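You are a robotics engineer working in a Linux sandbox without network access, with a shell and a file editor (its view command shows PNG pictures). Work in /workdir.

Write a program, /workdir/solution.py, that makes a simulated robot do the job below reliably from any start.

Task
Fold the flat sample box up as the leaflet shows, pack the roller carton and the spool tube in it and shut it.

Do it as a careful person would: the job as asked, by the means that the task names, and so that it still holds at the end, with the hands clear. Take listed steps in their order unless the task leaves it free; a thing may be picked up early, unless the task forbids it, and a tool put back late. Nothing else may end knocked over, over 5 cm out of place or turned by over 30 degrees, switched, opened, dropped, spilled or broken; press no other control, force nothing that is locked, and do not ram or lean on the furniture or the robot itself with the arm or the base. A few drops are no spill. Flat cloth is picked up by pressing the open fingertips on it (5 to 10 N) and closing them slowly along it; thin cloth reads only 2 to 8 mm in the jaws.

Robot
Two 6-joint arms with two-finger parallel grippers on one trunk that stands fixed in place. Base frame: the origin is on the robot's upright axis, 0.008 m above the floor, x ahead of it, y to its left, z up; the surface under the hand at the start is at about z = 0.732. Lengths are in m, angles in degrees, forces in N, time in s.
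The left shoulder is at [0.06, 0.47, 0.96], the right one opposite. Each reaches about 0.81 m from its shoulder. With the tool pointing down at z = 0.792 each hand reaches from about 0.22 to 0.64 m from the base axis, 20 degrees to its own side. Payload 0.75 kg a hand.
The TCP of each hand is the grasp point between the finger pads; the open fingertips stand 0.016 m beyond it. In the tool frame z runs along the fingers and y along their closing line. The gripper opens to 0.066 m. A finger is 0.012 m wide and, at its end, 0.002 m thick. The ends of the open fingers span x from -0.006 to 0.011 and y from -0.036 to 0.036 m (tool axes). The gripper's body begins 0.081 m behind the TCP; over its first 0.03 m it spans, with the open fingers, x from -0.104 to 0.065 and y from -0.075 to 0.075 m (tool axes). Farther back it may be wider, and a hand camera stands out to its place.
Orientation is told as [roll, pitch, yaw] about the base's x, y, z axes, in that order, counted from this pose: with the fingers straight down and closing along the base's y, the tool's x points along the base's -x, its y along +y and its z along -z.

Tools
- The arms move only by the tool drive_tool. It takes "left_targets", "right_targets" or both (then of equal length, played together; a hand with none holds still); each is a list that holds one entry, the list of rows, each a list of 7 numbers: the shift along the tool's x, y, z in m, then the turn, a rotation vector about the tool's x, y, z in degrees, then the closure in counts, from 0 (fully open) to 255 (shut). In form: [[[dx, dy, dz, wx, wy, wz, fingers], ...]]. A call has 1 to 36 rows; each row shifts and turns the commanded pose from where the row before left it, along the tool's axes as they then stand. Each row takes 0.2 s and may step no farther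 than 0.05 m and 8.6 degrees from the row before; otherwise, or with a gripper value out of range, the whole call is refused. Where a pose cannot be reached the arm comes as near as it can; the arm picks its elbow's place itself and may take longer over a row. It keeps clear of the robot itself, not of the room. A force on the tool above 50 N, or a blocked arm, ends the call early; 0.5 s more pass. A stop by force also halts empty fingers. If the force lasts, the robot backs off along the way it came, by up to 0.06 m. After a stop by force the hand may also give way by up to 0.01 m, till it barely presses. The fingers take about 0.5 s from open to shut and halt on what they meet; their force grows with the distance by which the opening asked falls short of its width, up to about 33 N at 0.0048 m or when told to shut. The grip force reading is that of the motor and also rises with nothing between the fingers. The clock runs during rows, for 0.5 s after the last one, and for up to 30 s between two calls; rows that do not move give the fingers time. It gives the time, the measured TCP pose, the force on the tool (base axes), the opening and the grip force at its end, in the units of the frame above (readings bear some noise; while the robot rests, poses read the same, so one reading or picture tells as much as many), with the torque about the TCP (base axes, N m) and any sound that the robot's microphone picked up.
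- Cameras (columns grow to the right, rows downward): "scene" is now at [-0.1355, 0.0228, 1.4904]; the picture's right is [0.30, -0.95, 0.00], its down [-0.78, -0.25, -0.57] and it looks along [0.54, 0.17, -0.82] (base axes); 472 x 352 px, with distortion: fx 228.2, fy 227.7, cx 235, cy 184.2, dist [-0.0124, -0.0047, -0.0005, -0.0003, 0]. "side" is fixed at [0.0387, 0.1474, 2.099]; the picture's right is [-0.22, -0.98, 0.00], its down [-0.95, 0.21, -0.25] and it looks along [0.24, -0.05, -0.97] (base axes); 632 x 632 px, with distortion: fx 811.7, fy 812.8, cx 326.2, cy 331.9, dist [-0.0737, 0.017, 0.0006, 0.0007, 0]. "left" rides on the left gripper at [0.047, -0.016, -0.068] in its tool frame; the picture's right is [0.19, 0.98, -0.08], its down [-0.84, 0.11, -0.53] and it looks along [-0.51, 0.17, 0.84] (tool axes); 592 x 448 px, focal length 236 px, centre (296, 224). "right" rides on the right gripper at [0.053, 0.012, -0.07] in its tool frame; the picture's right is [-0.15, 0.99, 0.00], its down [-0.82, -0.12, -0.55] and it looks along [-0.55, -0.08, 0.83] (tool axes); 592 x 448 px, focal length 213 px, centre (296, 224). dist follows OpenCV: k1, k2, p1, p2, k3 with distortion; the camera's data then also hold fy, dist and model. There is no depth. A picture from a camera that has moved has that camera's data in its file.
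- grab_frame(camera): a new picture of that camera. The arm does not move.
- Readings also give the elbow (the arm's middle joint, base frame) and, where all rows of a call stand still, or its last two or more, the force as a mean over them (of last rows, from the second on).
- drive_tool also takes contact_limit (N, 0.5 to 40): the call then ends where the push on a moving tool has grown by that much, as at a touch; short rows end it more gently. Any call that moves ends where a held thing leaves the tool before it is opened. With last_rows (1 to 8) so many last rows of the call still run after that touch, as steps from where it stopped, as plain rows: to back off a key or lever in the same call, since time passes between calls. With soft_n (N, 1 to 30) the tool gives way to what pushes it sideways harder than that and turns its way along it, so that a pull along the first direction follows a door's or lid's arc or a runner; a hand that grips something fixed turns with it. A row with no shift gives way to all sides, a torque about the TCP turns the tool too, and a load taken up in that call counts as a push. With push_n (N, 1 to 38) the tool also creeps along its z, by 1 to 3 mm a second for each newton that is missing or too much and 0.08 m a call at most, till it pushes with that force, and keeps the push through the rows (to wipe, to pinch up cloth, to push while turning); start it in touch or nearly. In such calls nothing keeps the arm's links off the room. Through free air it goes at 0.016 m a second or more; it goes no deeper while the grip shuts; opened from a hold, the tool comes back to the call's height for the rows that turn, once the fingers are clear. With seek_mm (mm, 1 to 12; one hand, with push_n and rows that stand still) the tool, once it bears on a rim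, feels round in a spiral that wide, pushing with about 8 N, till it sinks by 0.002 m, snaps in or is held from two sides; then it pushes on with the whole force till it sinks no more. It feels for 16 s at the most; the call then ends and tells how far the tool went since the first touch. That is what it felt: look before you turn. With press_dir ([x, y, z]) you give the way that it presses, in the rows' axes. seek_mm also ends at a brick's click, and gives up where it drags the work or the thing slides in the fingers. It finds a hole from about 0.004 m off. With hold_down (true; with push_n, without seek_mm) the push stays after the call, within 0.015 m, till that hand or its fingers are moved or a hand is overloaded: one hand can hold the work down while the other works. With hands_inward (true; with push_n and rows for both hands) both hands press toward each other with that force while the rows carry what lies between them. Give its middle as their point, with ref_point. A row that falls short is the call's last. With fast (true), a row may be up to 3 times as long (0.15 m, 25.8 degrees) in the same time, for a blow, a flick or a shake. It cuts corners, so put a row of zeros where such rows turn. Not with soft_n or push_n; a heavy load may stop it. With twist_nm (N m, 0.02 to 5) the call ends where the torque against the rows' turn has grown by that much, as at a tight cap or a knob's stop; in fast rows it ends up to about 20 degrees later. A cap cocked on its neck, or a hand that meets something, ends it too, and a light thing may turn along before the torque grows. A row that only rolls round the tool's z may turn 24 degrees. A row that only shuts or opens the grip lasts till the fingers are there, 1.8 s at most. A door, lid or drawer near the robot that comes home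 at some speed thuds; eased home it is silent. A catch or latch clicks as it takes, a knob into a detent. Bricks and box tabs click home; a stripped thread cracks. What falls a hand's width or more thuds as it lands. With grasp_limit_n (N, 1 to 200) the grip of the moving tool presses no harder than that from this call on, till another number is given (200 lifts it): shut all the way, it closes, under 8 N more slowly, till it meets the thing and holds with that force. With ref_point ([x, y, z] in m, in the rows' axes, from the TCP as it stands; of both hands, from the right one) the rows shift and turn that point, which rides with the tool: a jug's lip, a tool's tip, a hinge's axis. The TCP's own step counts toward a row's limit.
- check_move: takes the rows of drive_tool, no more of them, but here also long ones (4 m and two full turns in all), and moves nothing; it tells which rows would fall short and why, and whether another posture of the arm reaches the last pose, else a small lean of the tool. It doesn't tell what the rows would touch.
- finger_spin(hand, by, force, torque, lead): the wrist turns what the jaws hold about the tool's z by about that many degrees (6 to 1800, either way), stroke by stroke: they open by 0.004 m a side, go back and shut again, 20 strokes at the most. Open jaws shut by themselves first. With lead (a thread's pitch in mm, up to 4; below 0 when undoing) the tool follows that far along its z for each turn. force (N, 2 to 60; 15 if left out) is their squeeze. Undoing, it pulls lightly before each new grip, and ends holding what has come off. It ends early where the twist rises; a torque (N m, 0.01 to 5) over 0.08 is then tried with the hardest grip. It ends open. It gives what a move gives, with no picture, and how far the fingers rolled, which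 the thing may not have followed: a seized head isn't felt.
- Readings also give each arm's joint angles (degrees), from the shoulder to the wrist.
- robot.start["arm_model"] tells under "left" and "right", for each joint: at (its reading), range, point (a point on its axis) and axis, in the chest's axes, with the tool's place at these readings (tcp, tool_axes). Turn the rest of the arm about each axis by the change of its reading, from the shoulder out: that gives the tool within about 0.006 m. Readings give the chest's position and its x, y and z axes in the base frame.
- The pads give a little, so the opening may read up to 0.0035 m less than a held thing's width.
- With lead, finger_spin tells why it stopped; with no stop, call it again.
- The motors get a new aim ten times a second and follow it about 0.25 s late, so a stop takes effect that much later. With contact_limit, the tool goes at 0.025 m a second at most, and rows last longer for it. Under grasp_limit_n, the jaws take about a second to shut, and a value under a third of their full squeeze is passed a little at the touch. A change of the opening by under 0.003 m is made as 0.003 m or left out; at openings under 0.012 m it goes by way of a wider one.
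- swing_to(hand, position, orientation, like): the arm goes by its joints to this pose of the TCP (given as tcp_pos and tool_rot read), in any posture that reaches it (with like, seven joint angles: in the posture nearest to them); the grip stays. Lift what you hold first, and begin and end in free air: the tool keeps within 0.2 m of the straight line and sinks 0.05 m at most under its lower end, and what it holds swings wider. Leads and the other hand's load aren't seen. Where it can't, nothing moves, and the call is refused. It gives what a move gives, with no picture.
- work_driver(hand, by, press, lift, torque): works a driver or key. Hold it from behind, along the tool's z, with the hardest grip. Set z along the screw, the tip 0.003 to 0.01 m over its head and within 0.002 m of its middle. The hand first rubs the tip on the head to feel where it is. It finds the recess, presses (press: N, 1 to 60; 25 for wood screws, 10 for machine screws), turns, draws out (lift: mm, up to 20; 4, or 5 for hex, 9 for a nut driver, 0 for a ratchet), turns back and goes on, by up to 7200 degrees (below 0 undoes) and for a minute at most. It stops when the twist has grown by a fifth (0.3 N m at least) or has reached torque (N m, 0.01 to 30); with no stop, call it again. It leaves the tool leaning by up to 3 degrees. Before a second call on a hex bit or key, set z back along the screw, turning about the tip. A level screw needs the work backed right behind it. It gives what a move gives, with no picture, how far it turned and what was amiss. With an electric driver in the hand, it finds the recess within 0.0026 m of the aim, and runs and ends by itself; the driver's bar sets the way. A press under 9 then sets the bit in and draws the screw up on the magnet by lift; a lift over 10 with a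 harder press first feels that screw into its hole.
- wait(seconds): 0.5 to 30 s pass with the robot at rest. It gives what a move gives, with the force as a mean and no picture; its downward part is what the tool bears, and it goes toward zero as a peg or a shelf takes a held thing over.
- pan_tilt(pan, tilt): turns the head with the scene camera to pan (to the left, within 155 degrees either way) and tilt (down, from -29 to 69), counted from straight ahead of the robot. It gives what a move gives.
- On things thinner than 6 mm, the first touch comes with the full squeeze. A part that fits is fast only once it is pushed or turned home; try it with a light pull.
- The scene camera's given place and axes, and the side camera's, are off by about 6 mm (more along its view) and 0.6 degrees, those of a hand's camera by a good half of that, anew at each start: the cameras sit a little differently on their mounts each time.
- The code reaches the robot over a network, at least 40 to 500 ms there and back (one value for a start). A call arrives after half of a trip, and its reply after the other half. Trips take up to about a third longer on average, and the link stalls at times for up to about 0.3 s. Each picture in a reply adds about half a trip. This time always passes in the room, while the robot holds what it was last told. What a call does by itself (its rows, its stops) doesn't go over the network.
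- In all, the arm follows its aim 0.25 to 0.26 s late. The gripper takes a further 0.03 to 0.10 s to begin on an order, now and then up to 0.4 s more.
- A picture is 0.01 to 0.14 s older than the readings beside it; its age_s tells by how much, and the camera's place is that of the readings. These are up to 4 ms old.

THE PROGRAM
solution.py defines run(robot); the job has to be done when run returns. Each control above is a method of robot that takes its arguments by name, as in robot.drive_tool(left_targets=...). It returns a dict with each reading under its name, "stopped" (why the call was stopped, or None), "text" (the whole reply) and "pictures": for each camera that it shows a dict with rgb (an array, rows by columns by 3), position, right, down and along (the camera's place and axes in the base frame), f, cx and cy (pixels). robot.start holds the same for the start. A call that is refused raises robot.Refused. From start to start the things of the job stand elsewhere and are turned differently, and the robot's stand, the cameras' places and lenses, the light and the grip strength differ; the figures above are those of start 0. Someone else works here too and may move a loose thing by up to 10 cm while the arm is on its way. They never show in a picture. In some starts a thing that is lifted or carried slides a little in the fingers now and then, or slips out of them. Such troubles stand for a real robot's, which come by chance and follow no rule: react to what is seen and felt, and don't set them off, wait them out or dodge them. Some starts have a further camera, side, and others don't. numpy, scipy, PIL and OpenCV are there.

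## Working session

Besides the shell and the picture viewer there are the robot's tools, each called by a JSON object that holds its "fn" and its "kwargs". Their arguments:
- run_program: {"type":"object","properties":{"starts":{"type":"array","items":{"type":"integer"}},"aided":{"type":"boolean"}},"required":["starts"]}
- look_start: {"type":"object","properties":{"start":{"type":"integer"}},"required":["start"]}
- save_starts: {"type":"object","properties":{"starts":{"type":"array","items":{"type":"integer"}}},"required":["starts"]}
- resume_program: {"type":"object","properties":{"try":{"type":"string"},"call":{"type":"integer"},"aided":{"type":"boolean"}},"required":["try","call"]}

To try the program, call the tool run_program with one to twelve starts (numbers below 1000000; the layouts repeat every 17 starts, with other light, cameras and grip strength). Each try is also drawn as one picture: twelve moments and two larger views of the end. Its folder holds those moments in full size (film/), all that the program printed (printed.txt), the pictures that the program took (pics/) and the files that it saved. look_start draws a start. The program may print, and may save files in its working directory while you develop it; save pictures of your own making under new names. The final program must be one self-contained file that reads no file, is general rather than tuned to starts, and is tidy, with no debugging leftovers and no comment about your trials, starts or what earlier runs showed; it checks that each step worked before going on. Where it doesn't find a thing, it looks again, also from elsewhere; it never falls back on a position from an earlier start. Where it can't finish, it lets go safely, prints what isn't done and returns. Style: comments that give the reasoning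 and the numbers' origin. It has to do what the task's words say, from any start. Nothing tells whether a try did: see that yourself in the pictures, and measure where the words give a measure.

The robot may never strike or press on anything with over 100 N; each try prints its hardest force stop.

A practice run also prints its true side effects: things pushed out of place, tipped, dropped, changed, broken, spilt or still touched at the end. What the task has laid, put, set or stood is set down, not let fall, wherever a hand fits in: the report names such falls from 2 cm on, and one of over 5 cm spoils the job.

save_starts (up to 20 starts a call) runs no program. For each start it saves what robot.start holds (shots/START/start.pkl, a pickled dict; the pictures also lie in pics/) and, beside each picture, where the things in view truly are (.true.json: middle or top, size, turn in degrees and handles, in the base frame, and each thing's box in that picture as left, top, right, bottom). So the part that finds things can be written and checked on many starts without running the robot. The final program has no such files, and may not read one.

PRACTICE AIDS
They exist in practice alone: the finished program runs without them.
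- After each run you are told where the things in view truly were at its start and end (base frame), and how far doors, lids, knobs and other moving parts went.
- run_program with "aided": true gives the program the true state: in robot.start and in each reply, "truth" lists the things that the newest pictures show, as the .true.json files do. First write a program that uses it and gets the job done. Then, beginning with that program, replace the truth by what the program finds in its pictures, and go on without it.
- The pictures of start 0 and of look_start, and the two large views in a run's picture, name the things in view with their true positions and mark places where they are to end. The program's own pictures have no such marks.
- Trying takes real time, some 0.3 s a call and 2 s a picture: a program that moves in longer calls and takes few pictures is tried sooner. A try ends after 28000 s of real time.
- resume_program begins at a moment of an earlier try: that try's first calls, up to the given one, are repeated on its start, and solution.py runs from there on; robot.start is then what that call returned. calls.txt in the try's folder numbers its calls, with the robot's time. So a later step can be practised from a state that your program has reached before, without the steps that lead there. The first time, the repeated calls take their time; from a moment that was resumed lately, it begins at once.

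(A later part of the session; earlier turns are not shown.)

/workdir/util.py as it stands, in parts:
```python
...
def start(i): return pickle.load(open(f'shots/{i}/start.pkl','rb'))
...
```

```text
truly, parts that move: flat sample box back wall turns from 90 (shut) to 0 (open) degrees: -0 at the start, -1.2 to 90.6 on the way, 89.9 at the end; flat sample box left side turns from 90 (shut) to 0 (open) degrees: 0 at the start, 0 to 128.9 on the way, 89.2 at the end; flat sample box left back ear turns from 90 (shut) to 0 (open) degrees: 0 at the start, -0.2 to 144.1 on the way, 89.6 at the end; flat sample box right side turns from 90 (shut) to 0 (open) degrees: 0 at the start, 0 to 128.4 on the way, 89.2 at the end; flat sample box right back ear turns from 90 (shut) to 0 (open) degrees: 0 at the start, 0 to 144.1 on the way, 89.6 at the end; flat sample box lid turns from 90 (shut) to 0 (open) degrees: 0 at the start, -0.6 to 91.1 on the way, 91.1 at the end; flat sample box front wall turns from 90 (shut) to 0 (open) degrees: -0 at the start, -1.7 to 91.4 on the way, 89.4 at the end; flat sample box left lid wing turns from 90 (shut) to 0 (open) degrees: 0 at the start, -0.6 to 124 on the way, 87.7 at the end
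The box is folded, packed and shut.

start 680013: the program ran to its end; ended at 1192 s after 473 calls; force stops 0; side effects: none; picture: runs/087_start680013/film.png
truly, at the start (base frame, m): flat sample box middle [0.42, -0.037, 0.735], turned 148.0 degrees; roller carton middle [0.435, 0.181, 0.744], turned 43.0 degrees; flat sample box inside top [0.419, -0.038, 0.737], turned 148.0 degrees; spool tube middle [0.6, 0.228, 0.745], turned 26.0 degrees; flat sample box back wall middle [0.367, -0.12, 0.735], turned to -0.0 degrees (shut 90.0, open 0.0); flat sample box right back ear middle [0.274, -0.061, 0.735], turned to 0.0 degrees (shut 90.0, open 0.0); flat sample box right side middle [0.326, 0.022, 0.735], turned to 0.0 degrees (shut 90.0, open 0.0); flat sample box lid middle [0.318, -0.199, 0.735], turned to 0.0 degrees (shut 90.0, open 0.0); flat sample box right lid wing middle [0.231, -0.148, 0.735], turned to 0.0 degrees (shut 90.0, open 0.0); flat sample box front wall middle [0.472, 0.047, 0.735], turned to -0.0 degrees (shut 90.0, open 0.0); flat sample box left back ear middle [0.461, -0.178, 0.735], turned to 0.0 degrees (shut 90.0, open 0.0); flat sample box right front ear middle [0.379, 0.107, 0.735], turned to -0.0 degrees (shut 90.0, open 0.0); flat sample box left side middle [0.513, -0.095, 0.735], turned to 0.0 degrees (shut 90.0, open 0.0); flat sample box wall top middle [0.486, 0.07, 0.735], turned to -0.0 degrees (shut 90.0, open 0.0); flat sample box left lid wing middle [0.401, -0.254, 0.735], turned to 0.0 degrees (shut 90.0, open 0.0); flat sample box inner wall middle [0.501, 0.093, 0.735], turned to 0.0 degrees (shut 90.0, open 0.0)
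truly, at the end (base frame, m): flat sample box middle [0.357, 0.008, 0.735], turned 165.0 degrees; roller carton middle [0.347, -0.02, 0.747], turned 164.0 degrees; flat sample box inside top [0.357, 0.007, 0.737], turned 165.0 degrees; spool tube middle [0.362, 0.031, 0.748], turned -16.0 degrees; flat sample box right back ear middle [0.281, -0.044, 0.759], turned to 89.5 degrees (shut 90.0, open 0.0); flat sample box back wall middle [0.337, -0.064, 0.759], turned to 88.9 degrees (shut 90.0, open 0.0); flat sample box left back ear middle [0.396, -0.076, 0.759], turned to 89.5 degrees (shut 90.0, open 0.0); flat sample box lid middle [0.356, 0.003, 0.782], turned to 91.7 degrees (shut 90.0, open 0.0); flat sample box right lid wing middle [0.277, 0.027, 0.764], turned to 87.8 degrees (shut 90.0, open 0.0); flat sample box right side middle [0.274, 0.031, 0.759], turned to 89.9 degrees (shut 90.0, open 0.0); flat sample box right front ear middle [0.321, 0.092, 0.759], turned to 89.6 degrees (shut 90.0, open 0.0); flat sample box left lid wing middle [0.436, -0.017, 0.764], turned to 87.7 degrees (shut 90.0, open 0.0); flat sample box left side middle [0.441, -0.015, 0.759], turned to 89.2 degrees (shut 90.0, open 0.0); flat sample box wall top middle [0.376, 0.077, 0.783], turned to 89.2 degrees (shut 90.0, open 0.0)
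truly, parts that move: flat sample box back wall turns from 90 (shut) to 0 (open) degrees: -0 at the start, -1.4 to 90.5 on the way, 88.9 at the end; flat sample box right back ear turns from 90 (shut) to 0 (open) degrees: 0 at the start, 0 to 144.2 on the way, 89.5 at the end; flat sample box right side turns from 90 (shut) to 0 (open) degrees: 0 at the start, 0 to 129.4 on the way, 89.9 at the end; flat sample box lid turns from 90 (shut) to 0 (open) degrees: 0 at the start, -0.5 to 91.7 on the way, 91.7 at the end; flat sample box right lid wing turns from 90 (shut) to 0 (open) degrees: 0 at the start, -0.2 to 123.6 on the way, 87.8 at the end; flat sample box front wall turns from 90 (shut) to 0 (open) degrees: -0 at the start, -0.8 to 90.9 on the way, 89.4 at the end; flat sample box left back ear turns from 90 (shut) to 0 (open) degrees: 0 at the start, -1.1 to 145.1 on the way, 89.5 at the end; flat sample box right front ear turns from 90 (shut) to 0 (open) degrees: -0 at the start, -0 to 144.1 on the way, 89.6 at the end
The box is folded, packed and shut.

start 850014: the program ran to its end; ended at 1121 s after 468 calls; force stops 0; side effects: none; picture: runs/087_start850014/film.png
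truly, at the start (base frame, m): flat sample box middle [0.321, 0.046, 0.736], turned -170.0 degrees; roller carton middle [0.463, 0.329, 0.744], turned 140.0 degrees; flat sample box inside top [0.322, 0.044, 0.737], turned -170.0 degrees; spool tube middle [0.254, 0.283, 0.745], turned -157.0 degrees; flat sample box back wall middle [0.339, -0.051, 0.736], turned to -0.0 degrees (shut 90.0, open 0.0); flat sample box right back ear middle [0.23, -0.07, 0.736], turned to 0.0 degrees (shut 90.0, open 0.0); flat sample box right side middle [0.212, 0.026, 0.736], turned to 0.0 degrees (shut 90.0, open 0.0); flat sample box inner wall middle [0.294, 0.196, 0.736], turned to 0.0 degrees (shut 90.0, open 0.0); flat sample box left front ear middle [0.412, 0.164, 0.736], turned to -0.0 degrees (shut 90.0, open 0.0); flat sample box wall top middle [0.299, 0.169, 0.736], turned to -0.0 degrees (shut 90.0, open 0.0); flat sample box lid middle [0.356, -0.142, 0.736], turned to 0.0 degrees (shut 90.0, open 0.0); flat sample box front wall middle [0.303, 0.142, 0.736], turned to -0.0 degrees (shut 90.0, open 0.0); flat sample box right lid wing middle [0.258, -0.163, 0.736], turned to 0.0 degrees (shut 90.0, open 0.0); flat sample box left back ear middle [0.448, -0.03, 0.736], turned to 0.0 degrees (shut 90.0, open 0.0); flat sample box left side middle [0.43, 0.066, 0.736], turned to 0.0 degrees (shut 90.0, open 0.0); flat sample box right front ear middle [0.194, 0.124, 0.736], turned to -0.0 degrees (shut 90.0, open 0.0)
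truly, at the end (base frame, m): flat sample box middle [0.363, 0.015, 0.736], turned 164.0 degrees; roller carton middle [0.345, -0.014, 0.747], turned -16.0 degrees; flat sample box inside top [0.362, 0.014, 0.737], turned 164.0 degrees; spool tube middle [0.369, 0.04, 0.748], turned 164.0 degrees; flat sample box right back ear middle [0.286, -0.037, 0.76], turned to 89.6 degrees (shut 90.0, open 0.0); flat sample box back wall middle [0.342, -0.056, 0.76], turned to 89.6 degrees (shut 90.0, open 0.0); flat sample box left back ear middle [0.4, -0.069, 0.76], turned to 89.6 degrees (shut 90.0, open 0.0); flat sample box lid middle [0.361, 0.01, 0.781], turned to 93.1 degrees (shut 90.0, open 0.0); flat sample box right lid wing middle [0.282, 0.035, 0.762], turned to 87.8 degrees (shut 90.0, open 0.0); flat sample box right side middle [0.279, 0.039, 0.76], turned to 89.5 degrees (shut 90.0, open 0.0); flat sample box right front ear middle [0.327, 0.099, 0.76], turned to 89.6 degrees (shut 90.0, open 0.0); flat sample box left lid wing middle [0.441, -0.011, 0.762], turned to 87.8 degrees (shut 90.0, open 0.0); flat sample box wall top middle [0.382, 0.084, 0.784], turned to 90.1 degrees (shut 90.0, open 0.0); flat sample box left side middle [0.446, -0.009, 0.76], turned to 90.0 degrees (shut 90.0, open 0.0)
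truly, parts that move: flat sample box back wall turns from 90 (shut) to 0 (open) degrees: -0 at the start, -1.2 to 90.6 on the way, 89.6 at the end; flat sample box right back ear turns from 90 (shut) to 0 (open) degrees: 0 at the start, 0 to 144.8 on the way, 89.6 at the end; flat sample box right side turns from 90 (shut) to 0 (open) degrees: 0 at the start, 0 to 122.4 on the way, 89.5 at the end; flat sample box inner wall turns from 90 (shut) to 0 (open) degrees: 0 at the start, 0 to 112.2 on the way, 89.1 at the end; flat sample box left front ear turns from 90 (shut) to 0 (open) degrees: -0 at the start, -0 to 143.4 on the way, 89.6 at the end; flat sample box wall top turns from 90 (shut) to 0 (open) degrees: -0 at the start, -0.1 to 98.1 on the way, 90.1 at the end; flat sample box lid turns from 90 (shut) to 0 (open) degrees: 0 at the start, -0.2 to 93.1 on the way, 93.1 at the end; flat sample box front wall turns from 90 (shut) to 0 (open) degrees: -0 at the start, -0.8 to 91.3 on the way, 89.4 at the end
The box is folded, packed and shut.

start 170015: the program ran to its end; ended at 1188 s after 471 calls; force stops 0; side effects: none; picture: runs/087_start170015/film.png
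truly, at the start (base frame, m): flat sample box middle [0.48, 0.018, 0.751], turned -177.0 degrees; roller carton middle [0.578, 0.303, 0.759], turned -54.0 degrees; flat sample box inside top [0.48, 0.016, 0.752], turned -177.0 degrees; spool tube middle [0.332, 0.272, 0.76], turned -32.0 degrees; flat sample box right back ear middle [0.375, -0.086, 0.751], turned to 0.0 degrees (shut 90.0, open 0.0); flat sample box right side middle [0.369, 0.012, 0.751], turned to 0.0 degrees (shut 90.0, open 0.0); flat sample box inner wall middle [0.472, 0.17, 0.751], turned to 0.0 degrees (shut 90.0, open 0.0); flat sample box right lid wing middle [0.39, -0.182, 0.751], turned to 0.0 degrees (shut 90.0, open 0.0); flat sample box wall top middle [0.473, 0.143, 0.751], turned to -0.0 degrees (shut 90.0, open 0.0); flat sample box right front ear middle [0.364, 0.112, 0.751], turned to -0.0 degrees (shut 90.0, open 0.0); flat sample box back wall middle [0.485, -0.081, 0.751], turned to -0.0 degrees (shut 90.0, open 0.0); flat sample box front wall middle [0.475, 0.116, 0.751], turned to -0.0 degrees (shut 90.0, open 0.0); flat sample box lid middle [0.49, -0.173, 0.751], turned to 0.0 degrees (shut 90.0, open 0.0); flat sample box left front ear middle [0.585, 0.123, 0.751], turned to -0.0 degrees (shut 90.0, open 0.0); flat sample box lid flap middle [0.494, -0.262, 0.751], turned to 0.0 degrees (shut 90.0, open 0.0)
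truly, at the end (base frame, m): flat sample box middle [0.361, 0.006, 0.751], turned 165.0 degrees; roller carton middle [0.352, -0.024, 0.762], turned -15.0 degrees; flat sample box inside top [0.36, 0.004, 0.752], turned 165.0 degrees; spool tube middle [0.365, 0.032, 0.763], turned -15.0 degrees; flat sample box right back ear middle [0.284, -0.047, 0.775], turned to 89.8 degrees (shut 90.0, open 0.0); flat sample box back wall middle [0.341, -0.066, 0.775], turned to 90.3 degrees (shut 90.0, open 0.0); flat sample box left back ear middle [0.399, -0.078, 0.775], turned to 89.8 degrees (shut 90.0, open 0.0); flat sample box lid middle [0.359, 0.001, 0.799], turned to 90.0 degrees (shut 90.0, open 0.0); flat sample box right lid wing middle [0.28, 0.026, 0.78], turned to 87.8 degrees (shut 90.0, open 0.0); flat sample box right side middle [0.277, 0.029, 0.775], turned to 89.7 degrees (shut 90.0, open 0.0); flat sample box left lid wing middle [0.44, -0.018, 0.78], turned to 87.7 degrees (shut 90.0, open 0.0); flat sample box right front ear middle [0.324, 0.089, 0.775], turned to 89.6 degrees (shut 90.0, open 0.0); flat sample box left side middle [0.444, -0.017, 0.775], turned to 89.2 degrees (shut 90.0, open 0.0); flat sample box wall top middle [0.379, 0.074, 0.799], turned to 89.4 degrees (shut 90.0, open 0.0)
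truly, parts that move: flat sample box right back ear turns from 90 (shut) to 0 (open) degrees: 0 at the start, 0 to 145 on the way, 89.8 at the end; flat sample box right side turns from 90 (shut) to 0 (open) degrees: 0 at the start, 0 to 127.6 on the way, 89.7 at the end; flat sample box inner wall turns from 90 (shut) to 0 (open) degrees: 0 at the start, 0 to 110.7 on the way, 89.8 at the end; flat sample box right lid wing turns from 90 (shut) to 0 (open) degrees: 0 at the start, -0.1 to 123.4 on the way, 87.8 at the end; flat sample box wall top turns from 90 (shut) to 0 (open) degrees: -0 at the start, -0.2 to 97.4 on the way, 89.4 at the end; flat sample box right front ear turns from 90 (shut) to 0 (open) degrees: -0 at the start, -0 to 145.1 on the way, 89.6 at the end; flat sample box back wall turns from 90 (shut) to 0 (open) degrees: -0 at the start, -1.2 to 90.5 on the way, 90.3 at the end; flat sample box front wall turns from 90 (shut) to 0 (open) degrees: -0 at the start, -0.3 to 91.3 on the way, 89.4 at the end
The box is folded, packed and shut.

start 935016: the program ran to its end; ended at 1146 s after 448 calls; force stops 0; side effects: none; picture: runs/087_start935016/film.png
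truly, at the start (base frame, m): flat sample box middle [0.368, -0.003, 0.751], turned -162.0 degrees; roller carton middle [0.425, 0.213, 0.76], turned 137.0 degrees; flat sample box inside top [0.368, -0.005, 0.753], turned -162.0 degrees; spool tube middle [0.297, 0.218, 0.761], turned -178.0 degrees; flat sample box back wall middle [0.398, -0.097, 0.751], turned to -0.0 degrees (shut 90.0, open 0.0); flat sample box right side middle [0.262, -0.038, 0.751], turned to 0.0 degrees (shut 90.0, open 0.0); flat sample box right back ear middle [0.292, -0.13, 0.751], turned to 0.0 degrees (shut 90.0, open 0.0); flat sample box front wall middle [0.337, 0.09, 0.751], turned to -0.0 degrees (shut 90.0, open 0.0); flat sample box lid middle [0.426, -0.185, 0.751], turned to 0.0 degrees (shut 90.0, open 0.0); flat sample box left side middle [0.473, 0.031, 0.751], turned to 0.0 degrees (shut 90.0, open 0.0); flat sample box left back ear middle [0.503, -0.062, 0.751], turned to 0.0 degrees (shut 90.0, open 0.0); flat sample box right lid wing middle [0.332, -0.219, 0.751], turned to 0.0 degrees (shut 90.0, open 0.0); flat sample box right front ear middle [0.232, 0.058, 0.751], turned to -0.0 degrees (shut 90.0, open 0.0); flat sample box wall top middle [0.329, 0.116, 0.751], turned to -0.0 degrees (shut 90.0, open 0.0); flat sample box left lid wing middle [0.523, -0.158, 0.751], turned to 0.0 degrees (shut 90.0, open 0.0); flat sample box inner wall middle [0.321, 0.142, 0.751], turned to 0.0 degrees (shut 90.0, open 0.0)
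truly, at the end (base frame, m): flat sample box middle [0.359, 0.006, 0.751], turned 163.0 degrees; roller carton middle [0.348, -0.022, 0.763], turned -16.0 degrees; flat sample box inside top [0.358, 0.004, 0.753], turned 163.0 degrees; spool tube middle [0.364, 0.03, 0.764], turned 163.0 degrees; flat sample box right back ear middle [0.281, -0.044, 0.776], turned to 89.4 degrees (shut 90.0, open 0.0); flat sample box back wall middle [0.336, -0.066, 0.776], turned to 87.5 degrees (shut 90.0, open 0.0); flat sample box lid middle [0.356, -0.001, 0.799], turned to 92.9 degrees (shut 90.0, open 0.0); flat sample box right lid wing middle [0.278, 0.026, 0.781], turned to 87.7 degrees (shut 90.0, open 0.0); flat sample box right side middle [0.276, 0.031, 0.776], turned to 89.3 degrees (shut 90.0, open 0.0); flat sample box left lid wing middle [0.436, -0.022, 0.781], turned to 87.8 degrees (shut 90.0, open 0.0); flat sample box right front ear middle [0.324, 0.091, 0.776], turned to 89.6 degrees (shut 90.0, open 0.0); flat sample box left side middle [0.441, -0.02, 0.776], turned to 89.8 degrees (shut 90.0, open 0.0); flat sample box wall top middle [0.38, 0.074, 0.8], turned to 89.4 degrees (shut 90.0, open 0.0)
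truly, parts that move: flat sample box back wall turns from 90 (shut) to 0 (open) degrees: -0 at the start, -1.3 to 90.6 on the way, 87.5 at the end; flat sample box right side turns from 90 (shut) to 0 (open) degrees: 0 at the start, 0 to 122.3 on the way, 89.3 at the end; flat sample box right back ear turns from 90 (shut) to 0 (open) degrees: 0 at the start, 0 to 145.1 on the way, 89.4 at the end; flat sample box front wall turns from 90 (shut) to 0 (open) degrees: -0 at the start, -0.2 to 91.3 on the way, 89.4 at the end; flat sample box lid turns from 90 (shut) to 0 (open) degrees: 0 at the start, -0.3 to 92.9 on the way, 92.9 at the end; flat sample box left side turns from 90 (shut) to 0 (open) degrees: 0 at the start, 0 to 129.8 on the way, 89.8 at the end; flat sample box left back ear turns from 90 (shut) to 0 (open) degrees: 0 at the start, 0 to 145.8 on the way, 89.9 at the end; flat sample box right lid wing turns from 90 (shut) to 0 (open) degrees: 0 at the start, 0 to 123.5 on the way, 87.7 at the end
The box is folded, packed and shut.

start 255000: the program ran to its end; ended at 1345 s after 544 calls; force stops 0; side effects: none; picture: runs/087_start255000/film.png
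truly, at the start (base frame, m): flat sample box middle [0.333, 0.059, 0.734], turned 159.0 degrees; roller carton middle [0.438, 0.299, 0.742], turned -99.0 degrees; flat sample box inside top [0.332, 0.057, 0.735], turned 159.0 degrees; spool tube middle [0.359, 0.321, 0.743], turned -82.0 degrees; flat sample box back wall middle [0.298, -0.033, 0.734], turned to -0.0 degrees (shut 90.0, open 0.0); flat sample box right back ear middle [0.195, 0.006, 0.734], turned to 0.0 degrees (shut 90.0, open 0.0); flat sample box right side middle [0.229, 0.098, 0.734], turned to 0.0 degrees (shut 90.0, open 0.0); flat sample box lid middle [0.265, -0.12, 0.734], turned to 0.0 degrees (shut 90.0, open 0.0); flat sample box left back ear middle [0.402, -0.072, 0.734], turned to 0.0 degrees (shut 90.0, open 0.0); flat sample box left side middle [0.436, 0.019, 0.734], turned to 0.0 degrees (shut 90.0, open 0.0); flat sample box front wall middle [0.367, 0.151, 0.734], turned to -0.0 degrees (shut 90.0, open 0.0); flat sample box right lid wing middle [0.17, -0.088, 0.734], turned to 0.0 degrees (shut 90.0, open 0.0); flat sample box right front ear middle [0.265, 0.191, 0.734], turned to -0.0 degrees (shut 90.0, open 0.0); flat sample box wall top middle [0.377, 0.176, 0.734], turned to -0.0 degrees (shut 90.0, open 0.0); flat sample box left lid wing middle [0.358, -0.159, 0.734], turned to 0.0 degrees (shut 90.0, open 0.0); flat sample box left front ear middle [0.471, 0.113, 0.734], turned to -0.0 degrees (shut 90.0, open 0.0)
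truly, at the end (base frame, m): flat sample box middle [0.36, 0.009, 0.734], turned 163.0 degrees; roller carton middle [0.349, -0.018, 0.745], turned 163.0 degrees; flat sample box inside top [0.36, 0.007, 0.735], turned 163.0 degrees; spool tube middle [0.367, 0.036, 0.746], turned 163.0 degrees; flat sample box back wall middle [0.339, -0.062, 0.758], turned to 90.0 degrees (shut 90.0, open 0.0); flat sample box left back ear middle [0.397, -0.076, 0.758], turned to 89.6 degrees (shut 90.0, open 0.0); flat sample box lid middle [0.359, 0.004, 0.779], turned to 91.9 degrees (shut 90.0, open 0.0); flat sample box right lid wing middle [0.28, 0.03, 0.761], turned to 87.7 degrees (shut 90.0, open 0.0); flat sample box right side middle [0.277, 0.034, 0.758], turned to 89.4 degrees (shut 90.0, open 0.0); flat sample box left lid wing middle [0.439, -0.017, 0.761], turned to 87.7 degrees (shut 90.0, open 0.0); flat sample box left side middle [0.443, -0.016, 0.758], turned to 89.4 degrees (shut 90.0, open 0.0); flat sample box right front ear middle [0.326, 0.093, 0.758], turned to 89.6 degrees (shut 90.0, open 0.0)
truly, parts that move: flat sample box back wall turns from 90 (shut) to 0 (open) degrees: -0 at the start, -3.1 to 90.6 on the way, 90 at the end; flat sample box right back ear turns from 90 (shut) to 0 (open) degrees: 0 at the start, -0.2 to 144.3 on the way, 90 at the end; flat sample box right side turns from 90 (shut) to 0 (open) degrees: 0 at the start, 0 to 129 on the way, 89.4 at the end; flat sample box lid turns from 90 (shut) to 0 (open) degrees: 0 at the start, -0.6 to 91.9 on the way, 91.9 at the end; flat sample box left back ear turns from 90 (shut) to 0 (open) degrees: 0 at the start, -0.7 to 144.7 on the way, 89.6 at the end; flat sample box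 left side turns from 90 (shut) to 0 (open) degrees: 0 at the start, 0 to 129.2 on the way, 89.4 at the end; flat sample box front wall turns from 90 (shut) to 0 (open) degrees: -0 at the start, -0.8 to 91.3 on the way, 89.4 at the end; flat sample box right lid wing turns from 90 (shut) to 0 (open) degrees: 0 at the start, 0 to 124.5 on the way, 87.7 at the end
The box is folded, packed and shut.

start 425003: the program ran to its end; ended at 1288 s after 487 calls; force stops 0; side effects: none; picture: runs/087_start425003/film.png
truly, at the start (base frame, m): flat sample box middle [0.3, -0.12, 0.751], turned -163.0 degrees; roller carton middle [0.47, 0.259, 0.76], turned -135.0 degrees; flat sample box inside top [0.301, -0.121, 0.753], turned -163.0 degrees; spool tube middle [0.257, 0.238, 0.761], turned 149.0 degrees; flat sample box left side middle [0.406, -0.088, 0.751], turned to 0.0 degrees (shut 90.0, open 0.0); flat sample box front wall middle [0.272, -0.025, 0.751], turned to -0.0 degrees (shut 90.0, open 0.0); flat sample box back wall middle [0.328, -0.214, 0.751], turned to -0.0 degrees (shut 90.0, open 0.0); flat sample box left front ear middle [0.378, 0.008, 0.751], turned to -0.0 degrees (shut 90.0, open 0.0); flat sample box left back ear middle [0.434, -0.182, 0.751], turned to 0.0 degrees (shut 90.0, open 0.0); flat sample box wall top middle [0.264, 0.001, 0.751], turned to -0.0 degrees (shut 90.0, open 0.0); flat sample box right side middle [0.194, -0.151, 0.751], turned to 0.0 degrees (shut 90.0, open 0.0); flat sample box inner wall middle [0.257, 0.027, 0.751], turned to 0.0 degrees (shut 90.0, open 0.0); flat sample box right back ear middle [0.222, -0.245, 0.751], turned to 0.0 degrees (shut 90.0, open 0.0); flat sample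 box lid middle [0.355, -0.303, 0.751], turned to 0.0 degrees (shut 90.0, open 0.0); flat sample box left lid wing middle [0.451, -0.277, 0.751], turned to 0.0 degrees (shut 90.0, open 0.0); flat sample box right lid wing middle [0.259, -0.334, 0.751], turned to 0.0 degrees (shut 90.0, open 0.0)
truly, at the end (base frame, m): flat sample box middle [0.363, 0.01, 0.751], turned 163.0 degrees; roller carton middle [0.35, -0.019, 0.763], turned 163.0 degrees; flat sample box inside top [0.363, 0.008, 0.753], turned 163.0 degrees; spool tube middle [0.371, 0.034, 0.764], turned 163.0 degrees; flat sample box right back ear middle [0.285, -0.04, 0.775], turned to 89.5 degrees (shut 90.0, open 0.0); flat sample box back wall middle [0.341, -0.061, 0.775], turned to 88.7 degrees (shut 90.0, open 0.0); flat sample box left back ear middle [0.399, -0.075, 0.775], turned to 89.5 degrees (shut 90.0, open 0.0); flat sample box lid middle [0.361, 0.004, 0.798], turned to 91.9 degrees (shut 90.0, open 0.0); flat sample box right lid wing middle [0.283, 0.031, 0.78], turned to 87.7 degrees (shut 90.0, open 0.0); flat sample box right side middle [0.28, 0.035, 0.775], turned to 89.2 degrees (shut 90.0, open 0.0); flat sample box left lid wing middle [0.441, -0.017, 0.78], turned to 87.8 degrees (shut 90.0, open 0.0); flat sample box left side middle [0.446, -0.015, 0.775], turned to 89.8 degrees (shut 90.0, open 0.0); flat sample box wall top middle [0.384, 0.078, 0.799], turned to 90.7 degrees (shut 90.0, open 0.0); flat sample box front wall middle [0.385, 0.081, 0.775], turned to 89.4 degrees (shut 90.0, open 0.0)
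truly, parts that move: flat sample box left side turns from 90 (shut) to 0 (open) degrees: 0 at the start, 0 to 128.8 on the way, 89.8 at the end; flat sample box front wall turns from 90 (shut) to 0 (open) degrees: -0 at the start, -0.4 to 91.4 on the way, 89.4 at the end; flat sample box back wall turns from 90 (shut) to 0 (open) degrees: -0 at the start, -1.3 to 90.6 on the way, 88.7 at the end; flat sample box left front ear turns from 90 (shut) to 0 (open) degrees: -0 at the start, -0 to 143.7 on the way, 89.6 at the end; flat sample box left back ear turns from 90 (shut) to 0 (open) degrees: 0 at the start, 0 to 144.9 on the way, 89.5 at the end; flat sample box wall top turns from 90 (shut) to 0 (open) degrees: -0 at the start, -0.1 to 97.1 on the way, 90.7 at the end; flat sample box right side turns from 90 (shut) to 0 (open) degrees: 0 at the start, 0 to 128.7 on the way, 89.2 at the end; flat sample box inner wall turns from 90 (shut) to 0 (open) degrees: 0 at the start, 0 to 110.8 on the way, 88.5 at the end
The box is folded, packed and shut.

start 595007: the program ran to its end; ended at 1337 s after 463 calls; force stops 0; side effects: none; picture: runs/087_start595007/film.png
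truly, at the start (base frame, m): flat sample box middle [0.478, -0.097, 0.737], turned 176.0 degrees; roller carton middle [0.63, 0.241, 0.746], turned -93.0 degrees; flat sample box inside top [0.478, -0.099, 0.739], turned 176.0 degrees; spool tube middle [0.461, 0.215, 0.747], turned -34.0 degrees; flat sample box right front ear middle [0.375, 0.01, 0.737], turned to -0.0 degrees (shut 90.0, open 0.0); flat sample box inner wall middle [0.489, 0.055, 0.737], turned to 0.0 degrees (shut 90.0, open 0.0); flat sample box wall top middle [0.487, 0.028, 0.737], turned to -0.0 degrees (shut 90.0, open 0.0); flat sample box right side middle [0.368, -0.09, 0.737], turned to 0.0 degrees (shut 90.0, open 0.0); flat sample box front wall middle [0.485, 0.001, 0.737], turned to -0.0 degrees (shut 90.0, open 0.0); flat sample box right back ear middle [0.362, -0.187, 0.737], turned to 0.0 degrees (shut 90.0, open 0.0); flat sample box right lid wing middle [0.365, -0.284, 0.737], turned to 0.0 degrees (shut 90.0, open 0.0); flat sample box back wall middle [0.472, -0.195, 0.737], turned to -0.0 degrees (shut 90.0, open 0.0); flat sample box left front ear middle [0.596, -0.005, 0.737], turned to -0.0 degrees (shut 90.0, open 0.0); flat sample box lid middle [0.465, -0.288, 0.737], turned to 0.0 degrees (shut 90.0, open 0.0); flat sample box left side middle [0.589, -0.105, 0.737], turned to 0.0 degrees (shut 90.0, open 0.0)
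truly, at the end (base frame, m): flat sample box middle [0.362, 0.019, 0.737], turned 164.0 degrees; roller carton middle [0.353, -0.013, 0.749], turned 164.0 degrees; flat sample box inside top [0.362, 0.017, 0.739], turned 164.0 degrees; spool tube middle [0.367, 0.042, 0.75], turned -16.0 degrees; flat sample box right back ear middle [0.285, -0.033, 0.761], turned to 89.4 degrees (shut 90.0, open 0.0); flat sample box back wall middle [0.342, -0.054, 0.761], turned to 87.7 degrees (shut 90.0, open 0.0); flat sample box left back ear middle [0.4, -0.066, 0.761], turned to 89.4 degrees (shut 90.0, open 0.0); flat sample box lid middle [0.361, 0.012, 0.784], turned to 93.3 degrees (shut 90.0, open 0.0); flat sample box right lid wing middle [0.282, 0.037, 0.766], turned to 87.7 degrees (shut 90.0, open 0.0); flat sample box right side middle [0.279, 0.042, 0.761], turned to 89.4 degrees (shut 90.0, open 0.0); flat sample box right front ear middle [0.327, 0.103, 0.761], turned to 89.6 degrees (shut 90.0, open 0.0); flat sample box left lid wing middle [0.441, -0.008, 0.766], turned to 87.8 degrees (shut 90.0, open 0.0); flat sample box wall top middle [0.382, 0.087, 0.785], turned to 89.7 degrees (shut 90.0, open 0.0); flat sample box left side middle [0.446, -0.005, 0.761], turned to 89.8 degrees (shut 90.0, open 0.0)
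truly, parts that move: flat sample box right front ear turns from 90 (shut) to 0 (open) degrees: -0 at the start, -0 to 144.5 on the way, 89.6 at the end; flat sample box inner wall turns from 90 (shut) to 0 (open) degrees: 0 at the start, 0 to 111.3 on the way, 89.5 at the end; flat sample box wall top turns from 90 (shut) to 0 (open) degrees: -0 at the start, -0.1 to 98 on the way, 89.7 at the end; flat sample box right side turns from 90 (shut) to 0 (open) degrees: 0 at the start, 0 to 123.3 on the way, 89.4 at the end; flat sample box front wall turns from 90 (shut) to 0 (open) degrees: -0 at the start, -0.5 to 91.3 on the way, 89.4 at the end; flat sample box right back ear turns from 90 (shut) to 0 (open) degrees: 0 at the start, 0 to 144.9 on the way, 89.4 at the end; flat sample box right lid wing turns from 90 (shut) to 0 (open) degrees: 0 at the start, -0.5 to 122.7 on the way, 87.7 at the end; flat sample box back wall turns from 90 (shut) to 0 (open) degrees: -0 at the start, -1.2 to 90.6 on the way, 87.7 at the end
The box is folded, packed and shut.

start 765010: the program ran to its end; ended at 1320 s after 470 calls; force stops 0; side effects: none; picture: runs/087_start765010/film.png
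truly, at the start (base frame, m): flat sample box middle [0.424, -0.06, 0.74], turned 171.0 degrees; roller carton middle [0.443, 0.253, 0.748], turned 38.0 degrees; flat sample box inside top [0.424, -0.062, 0.741], turned 171.0 degrees; spool tube middle [0.319, 0.177, 0.749], turned 81.0 degrees; flat sample box back wall middle [0.409, -0.157, 0.74], turned to -0.0 degrees (shut 90.0, open 0.0); flat sample box right back ear middle [0.3, -0.14, 0.74], turned to 0.0 degrees (shut 90.0, open 0.0); flat sample box right side middle [0.314, -0.043, 0.74], turned to 0.0 degrees (shut 90.0, open 0.0); flat sample box left back ear middle [0.518, -0.173, 0.74], turned to 0.0 degrees (shut 90.0, open 0.0); flat sample box lid middle [0.395, -0.249, 0.74], turned to 0.0 degrees (shut 90.0, open 0.0); flat sample box left side middle [0.533, -0.077, 0.74], turned to 0.0 degrees (shut 90.0, open 0.0); flat sample box right lid wing middle [0.295, -0.237, 0.74], turned to 0.0 degrees (shut 90.0, open 0.0); flat sample box front wall middle [0.439, 0.037, 0.74], turned to -0.0 degrees (shut 90.0, open 0.0); flat sample box left lid wing middle [0.493, -0.267, 0.74], turned to 0.0 degrees (shut 90.0, open 0.0); flat sample box wall top middle [0.443, 0.064, 0.74], turned to -0.0 degrees (shut 90.0, open 0.0); flat sample box right front ear middle [0.33, 0.056, 0.74], turned to -0.0 degrees (shut 90.0, open 0.0); flat sample box left front ear middle [0.548, 0.022, 0.74], turned to -0.0 degrees (shut 90.0, open 0.0)
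truly, at the end (base frame, m): flat sample box middle [0.374, 0.032, 0.74], turned 156.0 degrees; roller carton middle [0.361, 0.002, 0.751], turned 156.0 degrees; flat sample box inside top [0.374, 0.03, 0.741], turned 156.0 degrees; spool tube middle [0.386, 0.054, 0.752], turned 156.0 degrees; flat sample box back wall middle [0.344, -0.037, 0.764], turned to 87.5 degrees (shut 90.0, open 0.0); flat sample box right back ear middle [0.291, -0.009, 0.764], turned to 89.4 degrees (shut 90.0, open 0.0); flat sample box left back ear middle [0.4, -0.057, 0.764], turned to 89.4 degrees (shut 90.0, open 0.0); flat sample box right front ear middle [0.35, 0.12, 0.764], turned to 89.6 degrees (shut 90.0, open 0.0); flat sample box lid middle [0.372, 0.025, 0.785], turned to 95.2 degrees (shut 90.0, open 0.0); flat sample box wall top middle [0.403, 0.097, 0.788], turned to 90.6 degrees (shut 90.0, open 0.0); flat sample box front wall middle [0.404, 0.1, 0.764], turned to 89.4 degrees (shut 90.0, open 0.0); flat sample box inner wall middle [0.401, 0.093, 0.764], turned to 88.6 degrees (shut 90.0, open 0.0); flat sample box right lid wing middle [0.297, 0.061, 0.766], turned to 87.8 degrees (shut 90.0, open 0.0); flat sample box lid flap middle [0.4, 0.089, 0.762], turned to 84.4 degrees (shut 90.0, open 0.0); flat sample box right side middle [0.295, 0.067, 0.764], turned to 89.7 degrees (shut 90.0, open 0.0); flat sample box left lid wing middle [0.448, -0.006, 0.766], turned to 87.8 degrees (shut 90.0, open 0.0)
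truly, parts that move: flat sample box back wall turns from 90 (shut) to 0 (open) degrees: -0 at the start, -3.3 to 90.6 on the way, 87.5 at the end; flat sample box right back ear turns from 90 (shut) to 0 (open) degrees: 0 at the start, 0 to 144.7 on the way, 89.4 at the end; flat sample box right side turns from 90 (shut) to 0 (open) degrees: 0 at the start, 0 to 129.6 on the way, 89.7 at the end; flat sample box left back ear turns from 90 (shut) to 0 (open) degrees: 0 at the start, 0 to 145.4 on the way, 89.4 at the end; flat sample box lid turns from 90 (shut) to 0 (open) degrees: 0 at the start, -2.2 to 95.2 on the way, 95.2 at the end; flat sample box left side turns from 90 (shut) to 0 (open) degrees: 0 at the start, 0 to 128.3 on the way, 90.1 at the end; flat sample box right lid wing turns from 90 (shut) to 0 (open) degrees: 0 at the start, 0 to 124.5 on the way, 87.8 at the end; flat sample box front wall turns from 90 (shut) to 0 (open) degrees: -0 at the start, -1.4 to 91.3 on the way, 89.4 at the end
The box is folded, packed and shut.

start 85011: the program ran to its end; ended at 1301 s after 488 calls; force stops 0; side effects: none; picture: runs/087_start85011/film.png
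truly, at the start (base frame, m): flat sample box middle [0.424, -0.187, 0.741], turned 178.0 degrees; roller carton middle [0.559, 0.043, 0.75], turned -113.0 degrees; flat sample box inside top [0.424, -0.188, 0.743], turned 178.0 degrees; spool tube middle [0.341, 0.074, 0.751], turned -58.0 degrees; flat sample box inner wall middle [0.43, -0.034, 0.741], turned to 0.0 degrees (shut 90.0, open 0.0); flat sample box right front ear middle [0.318, -0.082, 0.741], turned to -0.0 degrees (shut 90.0, open 0.0); flat sample box right side middle [0.314, -0.182, 0.741], turned to 0.0 degrees (shut 90.0, open 0.0); flat sample box wall top middle [0.429, -0.061, 0.741], turned to -0.0 degrees (shut 90.0, open 0.0); flat sample box right back ear middle [0.31, -0.28, 0.741], turned to 0.0 degrees (shut 90.0, open 0.0); flat sample box front wall middle [0.428, -0.088, 0.741], turned to -0.0 degrees (shut 90.0, open 0.0); flat sample box back wall middle [0.42, -0.285, 0.741], turned to -0.0 degrees (shut 90.0, open 0.0); flat sample box right lid wing middle [0.317, -0.377, 0.741], turned to 0.0 degrees (shut 90.0, open 0.0); flat sample box left front ear middle [0.539, -0.091, 0.741], turned to -0.0 degrees (shut 90.0, open 0.0); flat sample box lid middle [0.417, -0.378, 0.741], turned to 0.0 degrees (shut 90.0, open 0.0); flat sample box left side middle [0.535, -0.191, 0.741], turned to 0.0 degrees (shut 90.0, open 0.0); flat sample box left back ear middle [0.531, -0.288, 0.741], turned to 0.0 degrees (shut 90.0, open 0.0)
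truly, at the end (base frame, m): flat sample box middle [0.364, 0.019, 0.741], turned 163.0 degrees; roller carton middle [0.354, -0.015, 0.753], turned 163.0 degrees; flat sample box inside top [0.364, 0.018, 0.743], turned 163.0 degrees; spool tube middle [0.373, 0.042, 0.754], turned -16.0 degrees; flat sample box right back ear middle [0.287, -0.032, 0.765], turned to 89.5 degrees (shut 90.0, open 0.0); flat sample box back wall middle [0.343, -0.052, 0.766], turned to 88.5 degrees (shut 90.0, open 0.0); flat sample box left back ear middle [0.401, -0.066, 0.765], turned to 89.5 degrees (shut 90.0, open 0.0); flat sample box lid middle [0.362, 0.013, 0.788], turned to 92.7 degrees (shut 90.0, open 0.0); flat sample box right lid wing middle [0.284, 0.04, 0.77], turned to 87.8 degrees (shut 90.0, open 0.0); flat sample box right side middle [0.281, 0.044, 0.766], turned to 89.7 degrees (shut 90.0, open 0.0); flat sample box right front ear middle [0.33, 0.104, 0.766], turned to 89.6 degrees (shut 90.0, open 0.0); flat sample box wall top middle [0.385, 0.087, 0.789], turned to 91.1 degrees (shut 90.0, open 0.0); flat sample box left lid wing middle [0.442, -0.008, 0.77], turned to 87.8 degrees (shut 90.0, open 0.0); flat sample box left side middle [0.447, -0.006, 0.766], turned to 89.9 degrees (shut 90.0, open 0.0); flat sample box front wall middle [0.386, 0.09, 0.766], turned to 89.4 degrees (shut 90.0, open 0.0)
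truly, parts that move: flat sample box inner wall turns from 90 (shut) to 0 (open) degrees: 0 at the start, 0 to 113.6 on the way, 88.2 at the end; flat sample box right front ear turns from 90 (shut) to 0 (open) degrees: -0 at the start, -0 to 145.3 on the way, 89.6 at the end; flat sample box right side turns from 90 (shut) to 0 (open) degrees: 0 at the start, 0 to 129.4 on the way, 89.7 at the end; flat sample box wall top turns from 90 (shut) to 0 (open) degrees: -0 at the start, -0.1 to 97.9 on the way, 91.1 at the end; flat sample box right back ear turns from 90 (shut) to 0 (open) degrees: 0 at the start, 0 to 143.8 on the way, 89.5 at the end; flat sample box front wall turns from 90 (shut) to 0 (open) degrees: -0 at the start, -1.2 to 91.4 on the way, 89.4 at the end; flat sample box back wall turns from 90 (shut) to 0 (open) degrees: -0 at the start, -1.8 to 90.6 on the way, 88.5 at the end; flat sample box right lid wing turns from 90 (shut) to 0 (open) degrees: 0 at the start, 0 to 125 on the way, 87.8 at the end
The box is folded, packed and shut.
```

```bash
cd /workdir; cmp solution.py final_087.py && python3 - <<'Q'
import glob,re,cv2,numpy as np
ims=[]
for d in sorted(glob.glob('runs/087_*')):
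    s=''.join(l.split()[3][0] for l in open(d+'/calls.txt'))
    print(d[14:],[(m.start()+1,len(m[1]),s[m.end()]) for m in re.finditer(r'(?<=d)gdg(d+)',s)])
    im=cv2.imread(sorted(glob.glob(d+'/film/*'))[-1]) if 0 else cv2.imread(sorted(glob.glob(d+'/pics/*_left.png'))[-1])[::-1,::-1]
    im=cv2.resize(im,(300,226)); cv2.putText(im,d[14:],(4,16),0,.55,(0,255,255),2); ims.append(im)
cv2.imwrite('v/end087.png',np.vstack([np.hstack(ims[i:i+4]) for i in (0,4,8)]))
Q
```

```text
170015 [(19, 7, 'g'), (402, 7, 'g'), (416, 7, 'g')]
255000 [(19, 7, 'g'), (29, 1, 'g'), (469, 7, 'g'), (483, 7, 'g')]
340012 [(19, 7, 'g'), (29, 1, 'g'), (440, 1, 'g'), (444, 7, 'g'), (458, 7, 'g')]
425003 [(19, 7, 'g'), (29, 1, 'g'), (417, 7, 'g'), (431, 1, 'g')]
510005 [(20, 7, 'g'), (409, 4, 's'), (422, 7, 'g'), (438, 7, 'g')]
595007 [(19, 7, 'g'), (395, 7, 'g'), (409, 7, 'g')]
680013 [(19, 7, 'g'), (397, 8, 'g'), (412, 7, 'g')]
731002 [(19, 7, 'g'), (29, 1, 'g'), (41, 1, 'g'), (458, 7, 'g'), (474, 1, 'g'), (478, 7, 'g'), (492, 7, 'g')]
765010 [(20, 7, 'g'), (30, 1, 'g'), (402, 7, 'g'), (416, 7, 'g')]
850014 [(392, 8, 'g'), (407, 7, 'g')]
85011 [(19, 7, 'g'), (29, 1, 'g'), (41, 1, 'g'), (421, 7, 'g'), (435, 7, 'g')]
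935016 [(19, 7, 'g'), (29, 1, 'g'), (379, 8, 'g'), (394, 7, 'g')]
```

View /workdir/v/end087.png

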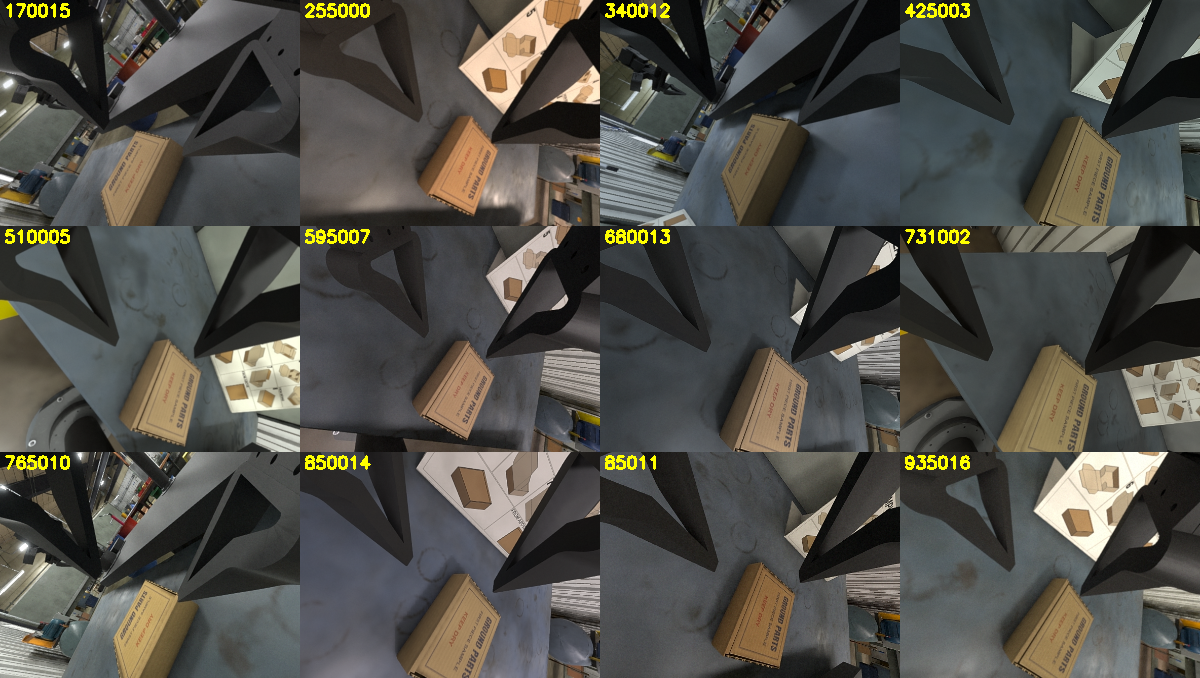

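```bash
cd /workdir && sed -n 409,431p runs/087_start510005/calls.txt | tr '\n' ';'; echo; python3 - <<'Q'
import glob,cv2,numpy as np
rows=[]
for d,want in (('runs/087_start510005',(409,411,422,424)),('runs/087_start731002',(474,480,492,494))):
    calls=[int(l.split()[0]) for l in open(d+'/calls.txt') if 'grab_frame' in l]
    pics=[p for p in sorted(glob.glob(d+'/pics/*.png')) if '/000_' not in p]
    assert len(calls)==len(pics); m=dict(zip(calls,pics)); r=[]
    for c in want:
        im=cv2.resize(cv2.imread(m[c])[::-1,::-1],(300,226)); cv2.putText(im,d[14:]+' %d'%c,(4,16),0,.55,(0,255,255),2); r.append(im)
    rows.append(np.hstack(r))
cv2.imwrite('v/x.png',np.vstack(rows))
Q
cmp solution.py final_087.py && echo final in place
```

```text
409 1076.6 s grab_frame;410 1080.7 s drive_tool;411 1080.8 s grab_frame;412 1084.7 s drive_tool;413 1088.6 s drive_tool;414 1092.3 s drive_tool;415 1095.1 s drive_tool;416 1096.1 s swing_to;417 1098.1 s swing_to;418 1101.2 s drive_tool;419 1101.3 s grab_frame;420 1101.6 s grab_frame;421 1115.4 s drive_tool;422 1115.6 s grab_frame;423 1119.7 s drive_tool;424 1119.8 s grab_frame;425 1124.0 s drive_tool;426 1127.8 s drive_tool;427 1130.5 s drive_tool;428 1134.2 s drive_tool;429 1136.4 s drive_tool;430 1140.1 s drive_tool;431 1142.8 s drive_tool;
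final in place
```

View /workdir/v/x.png

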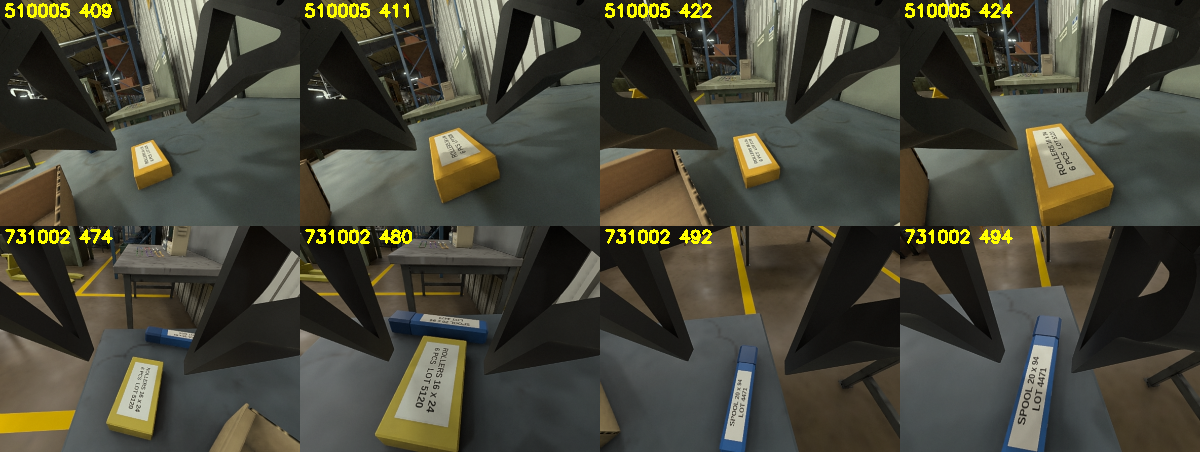

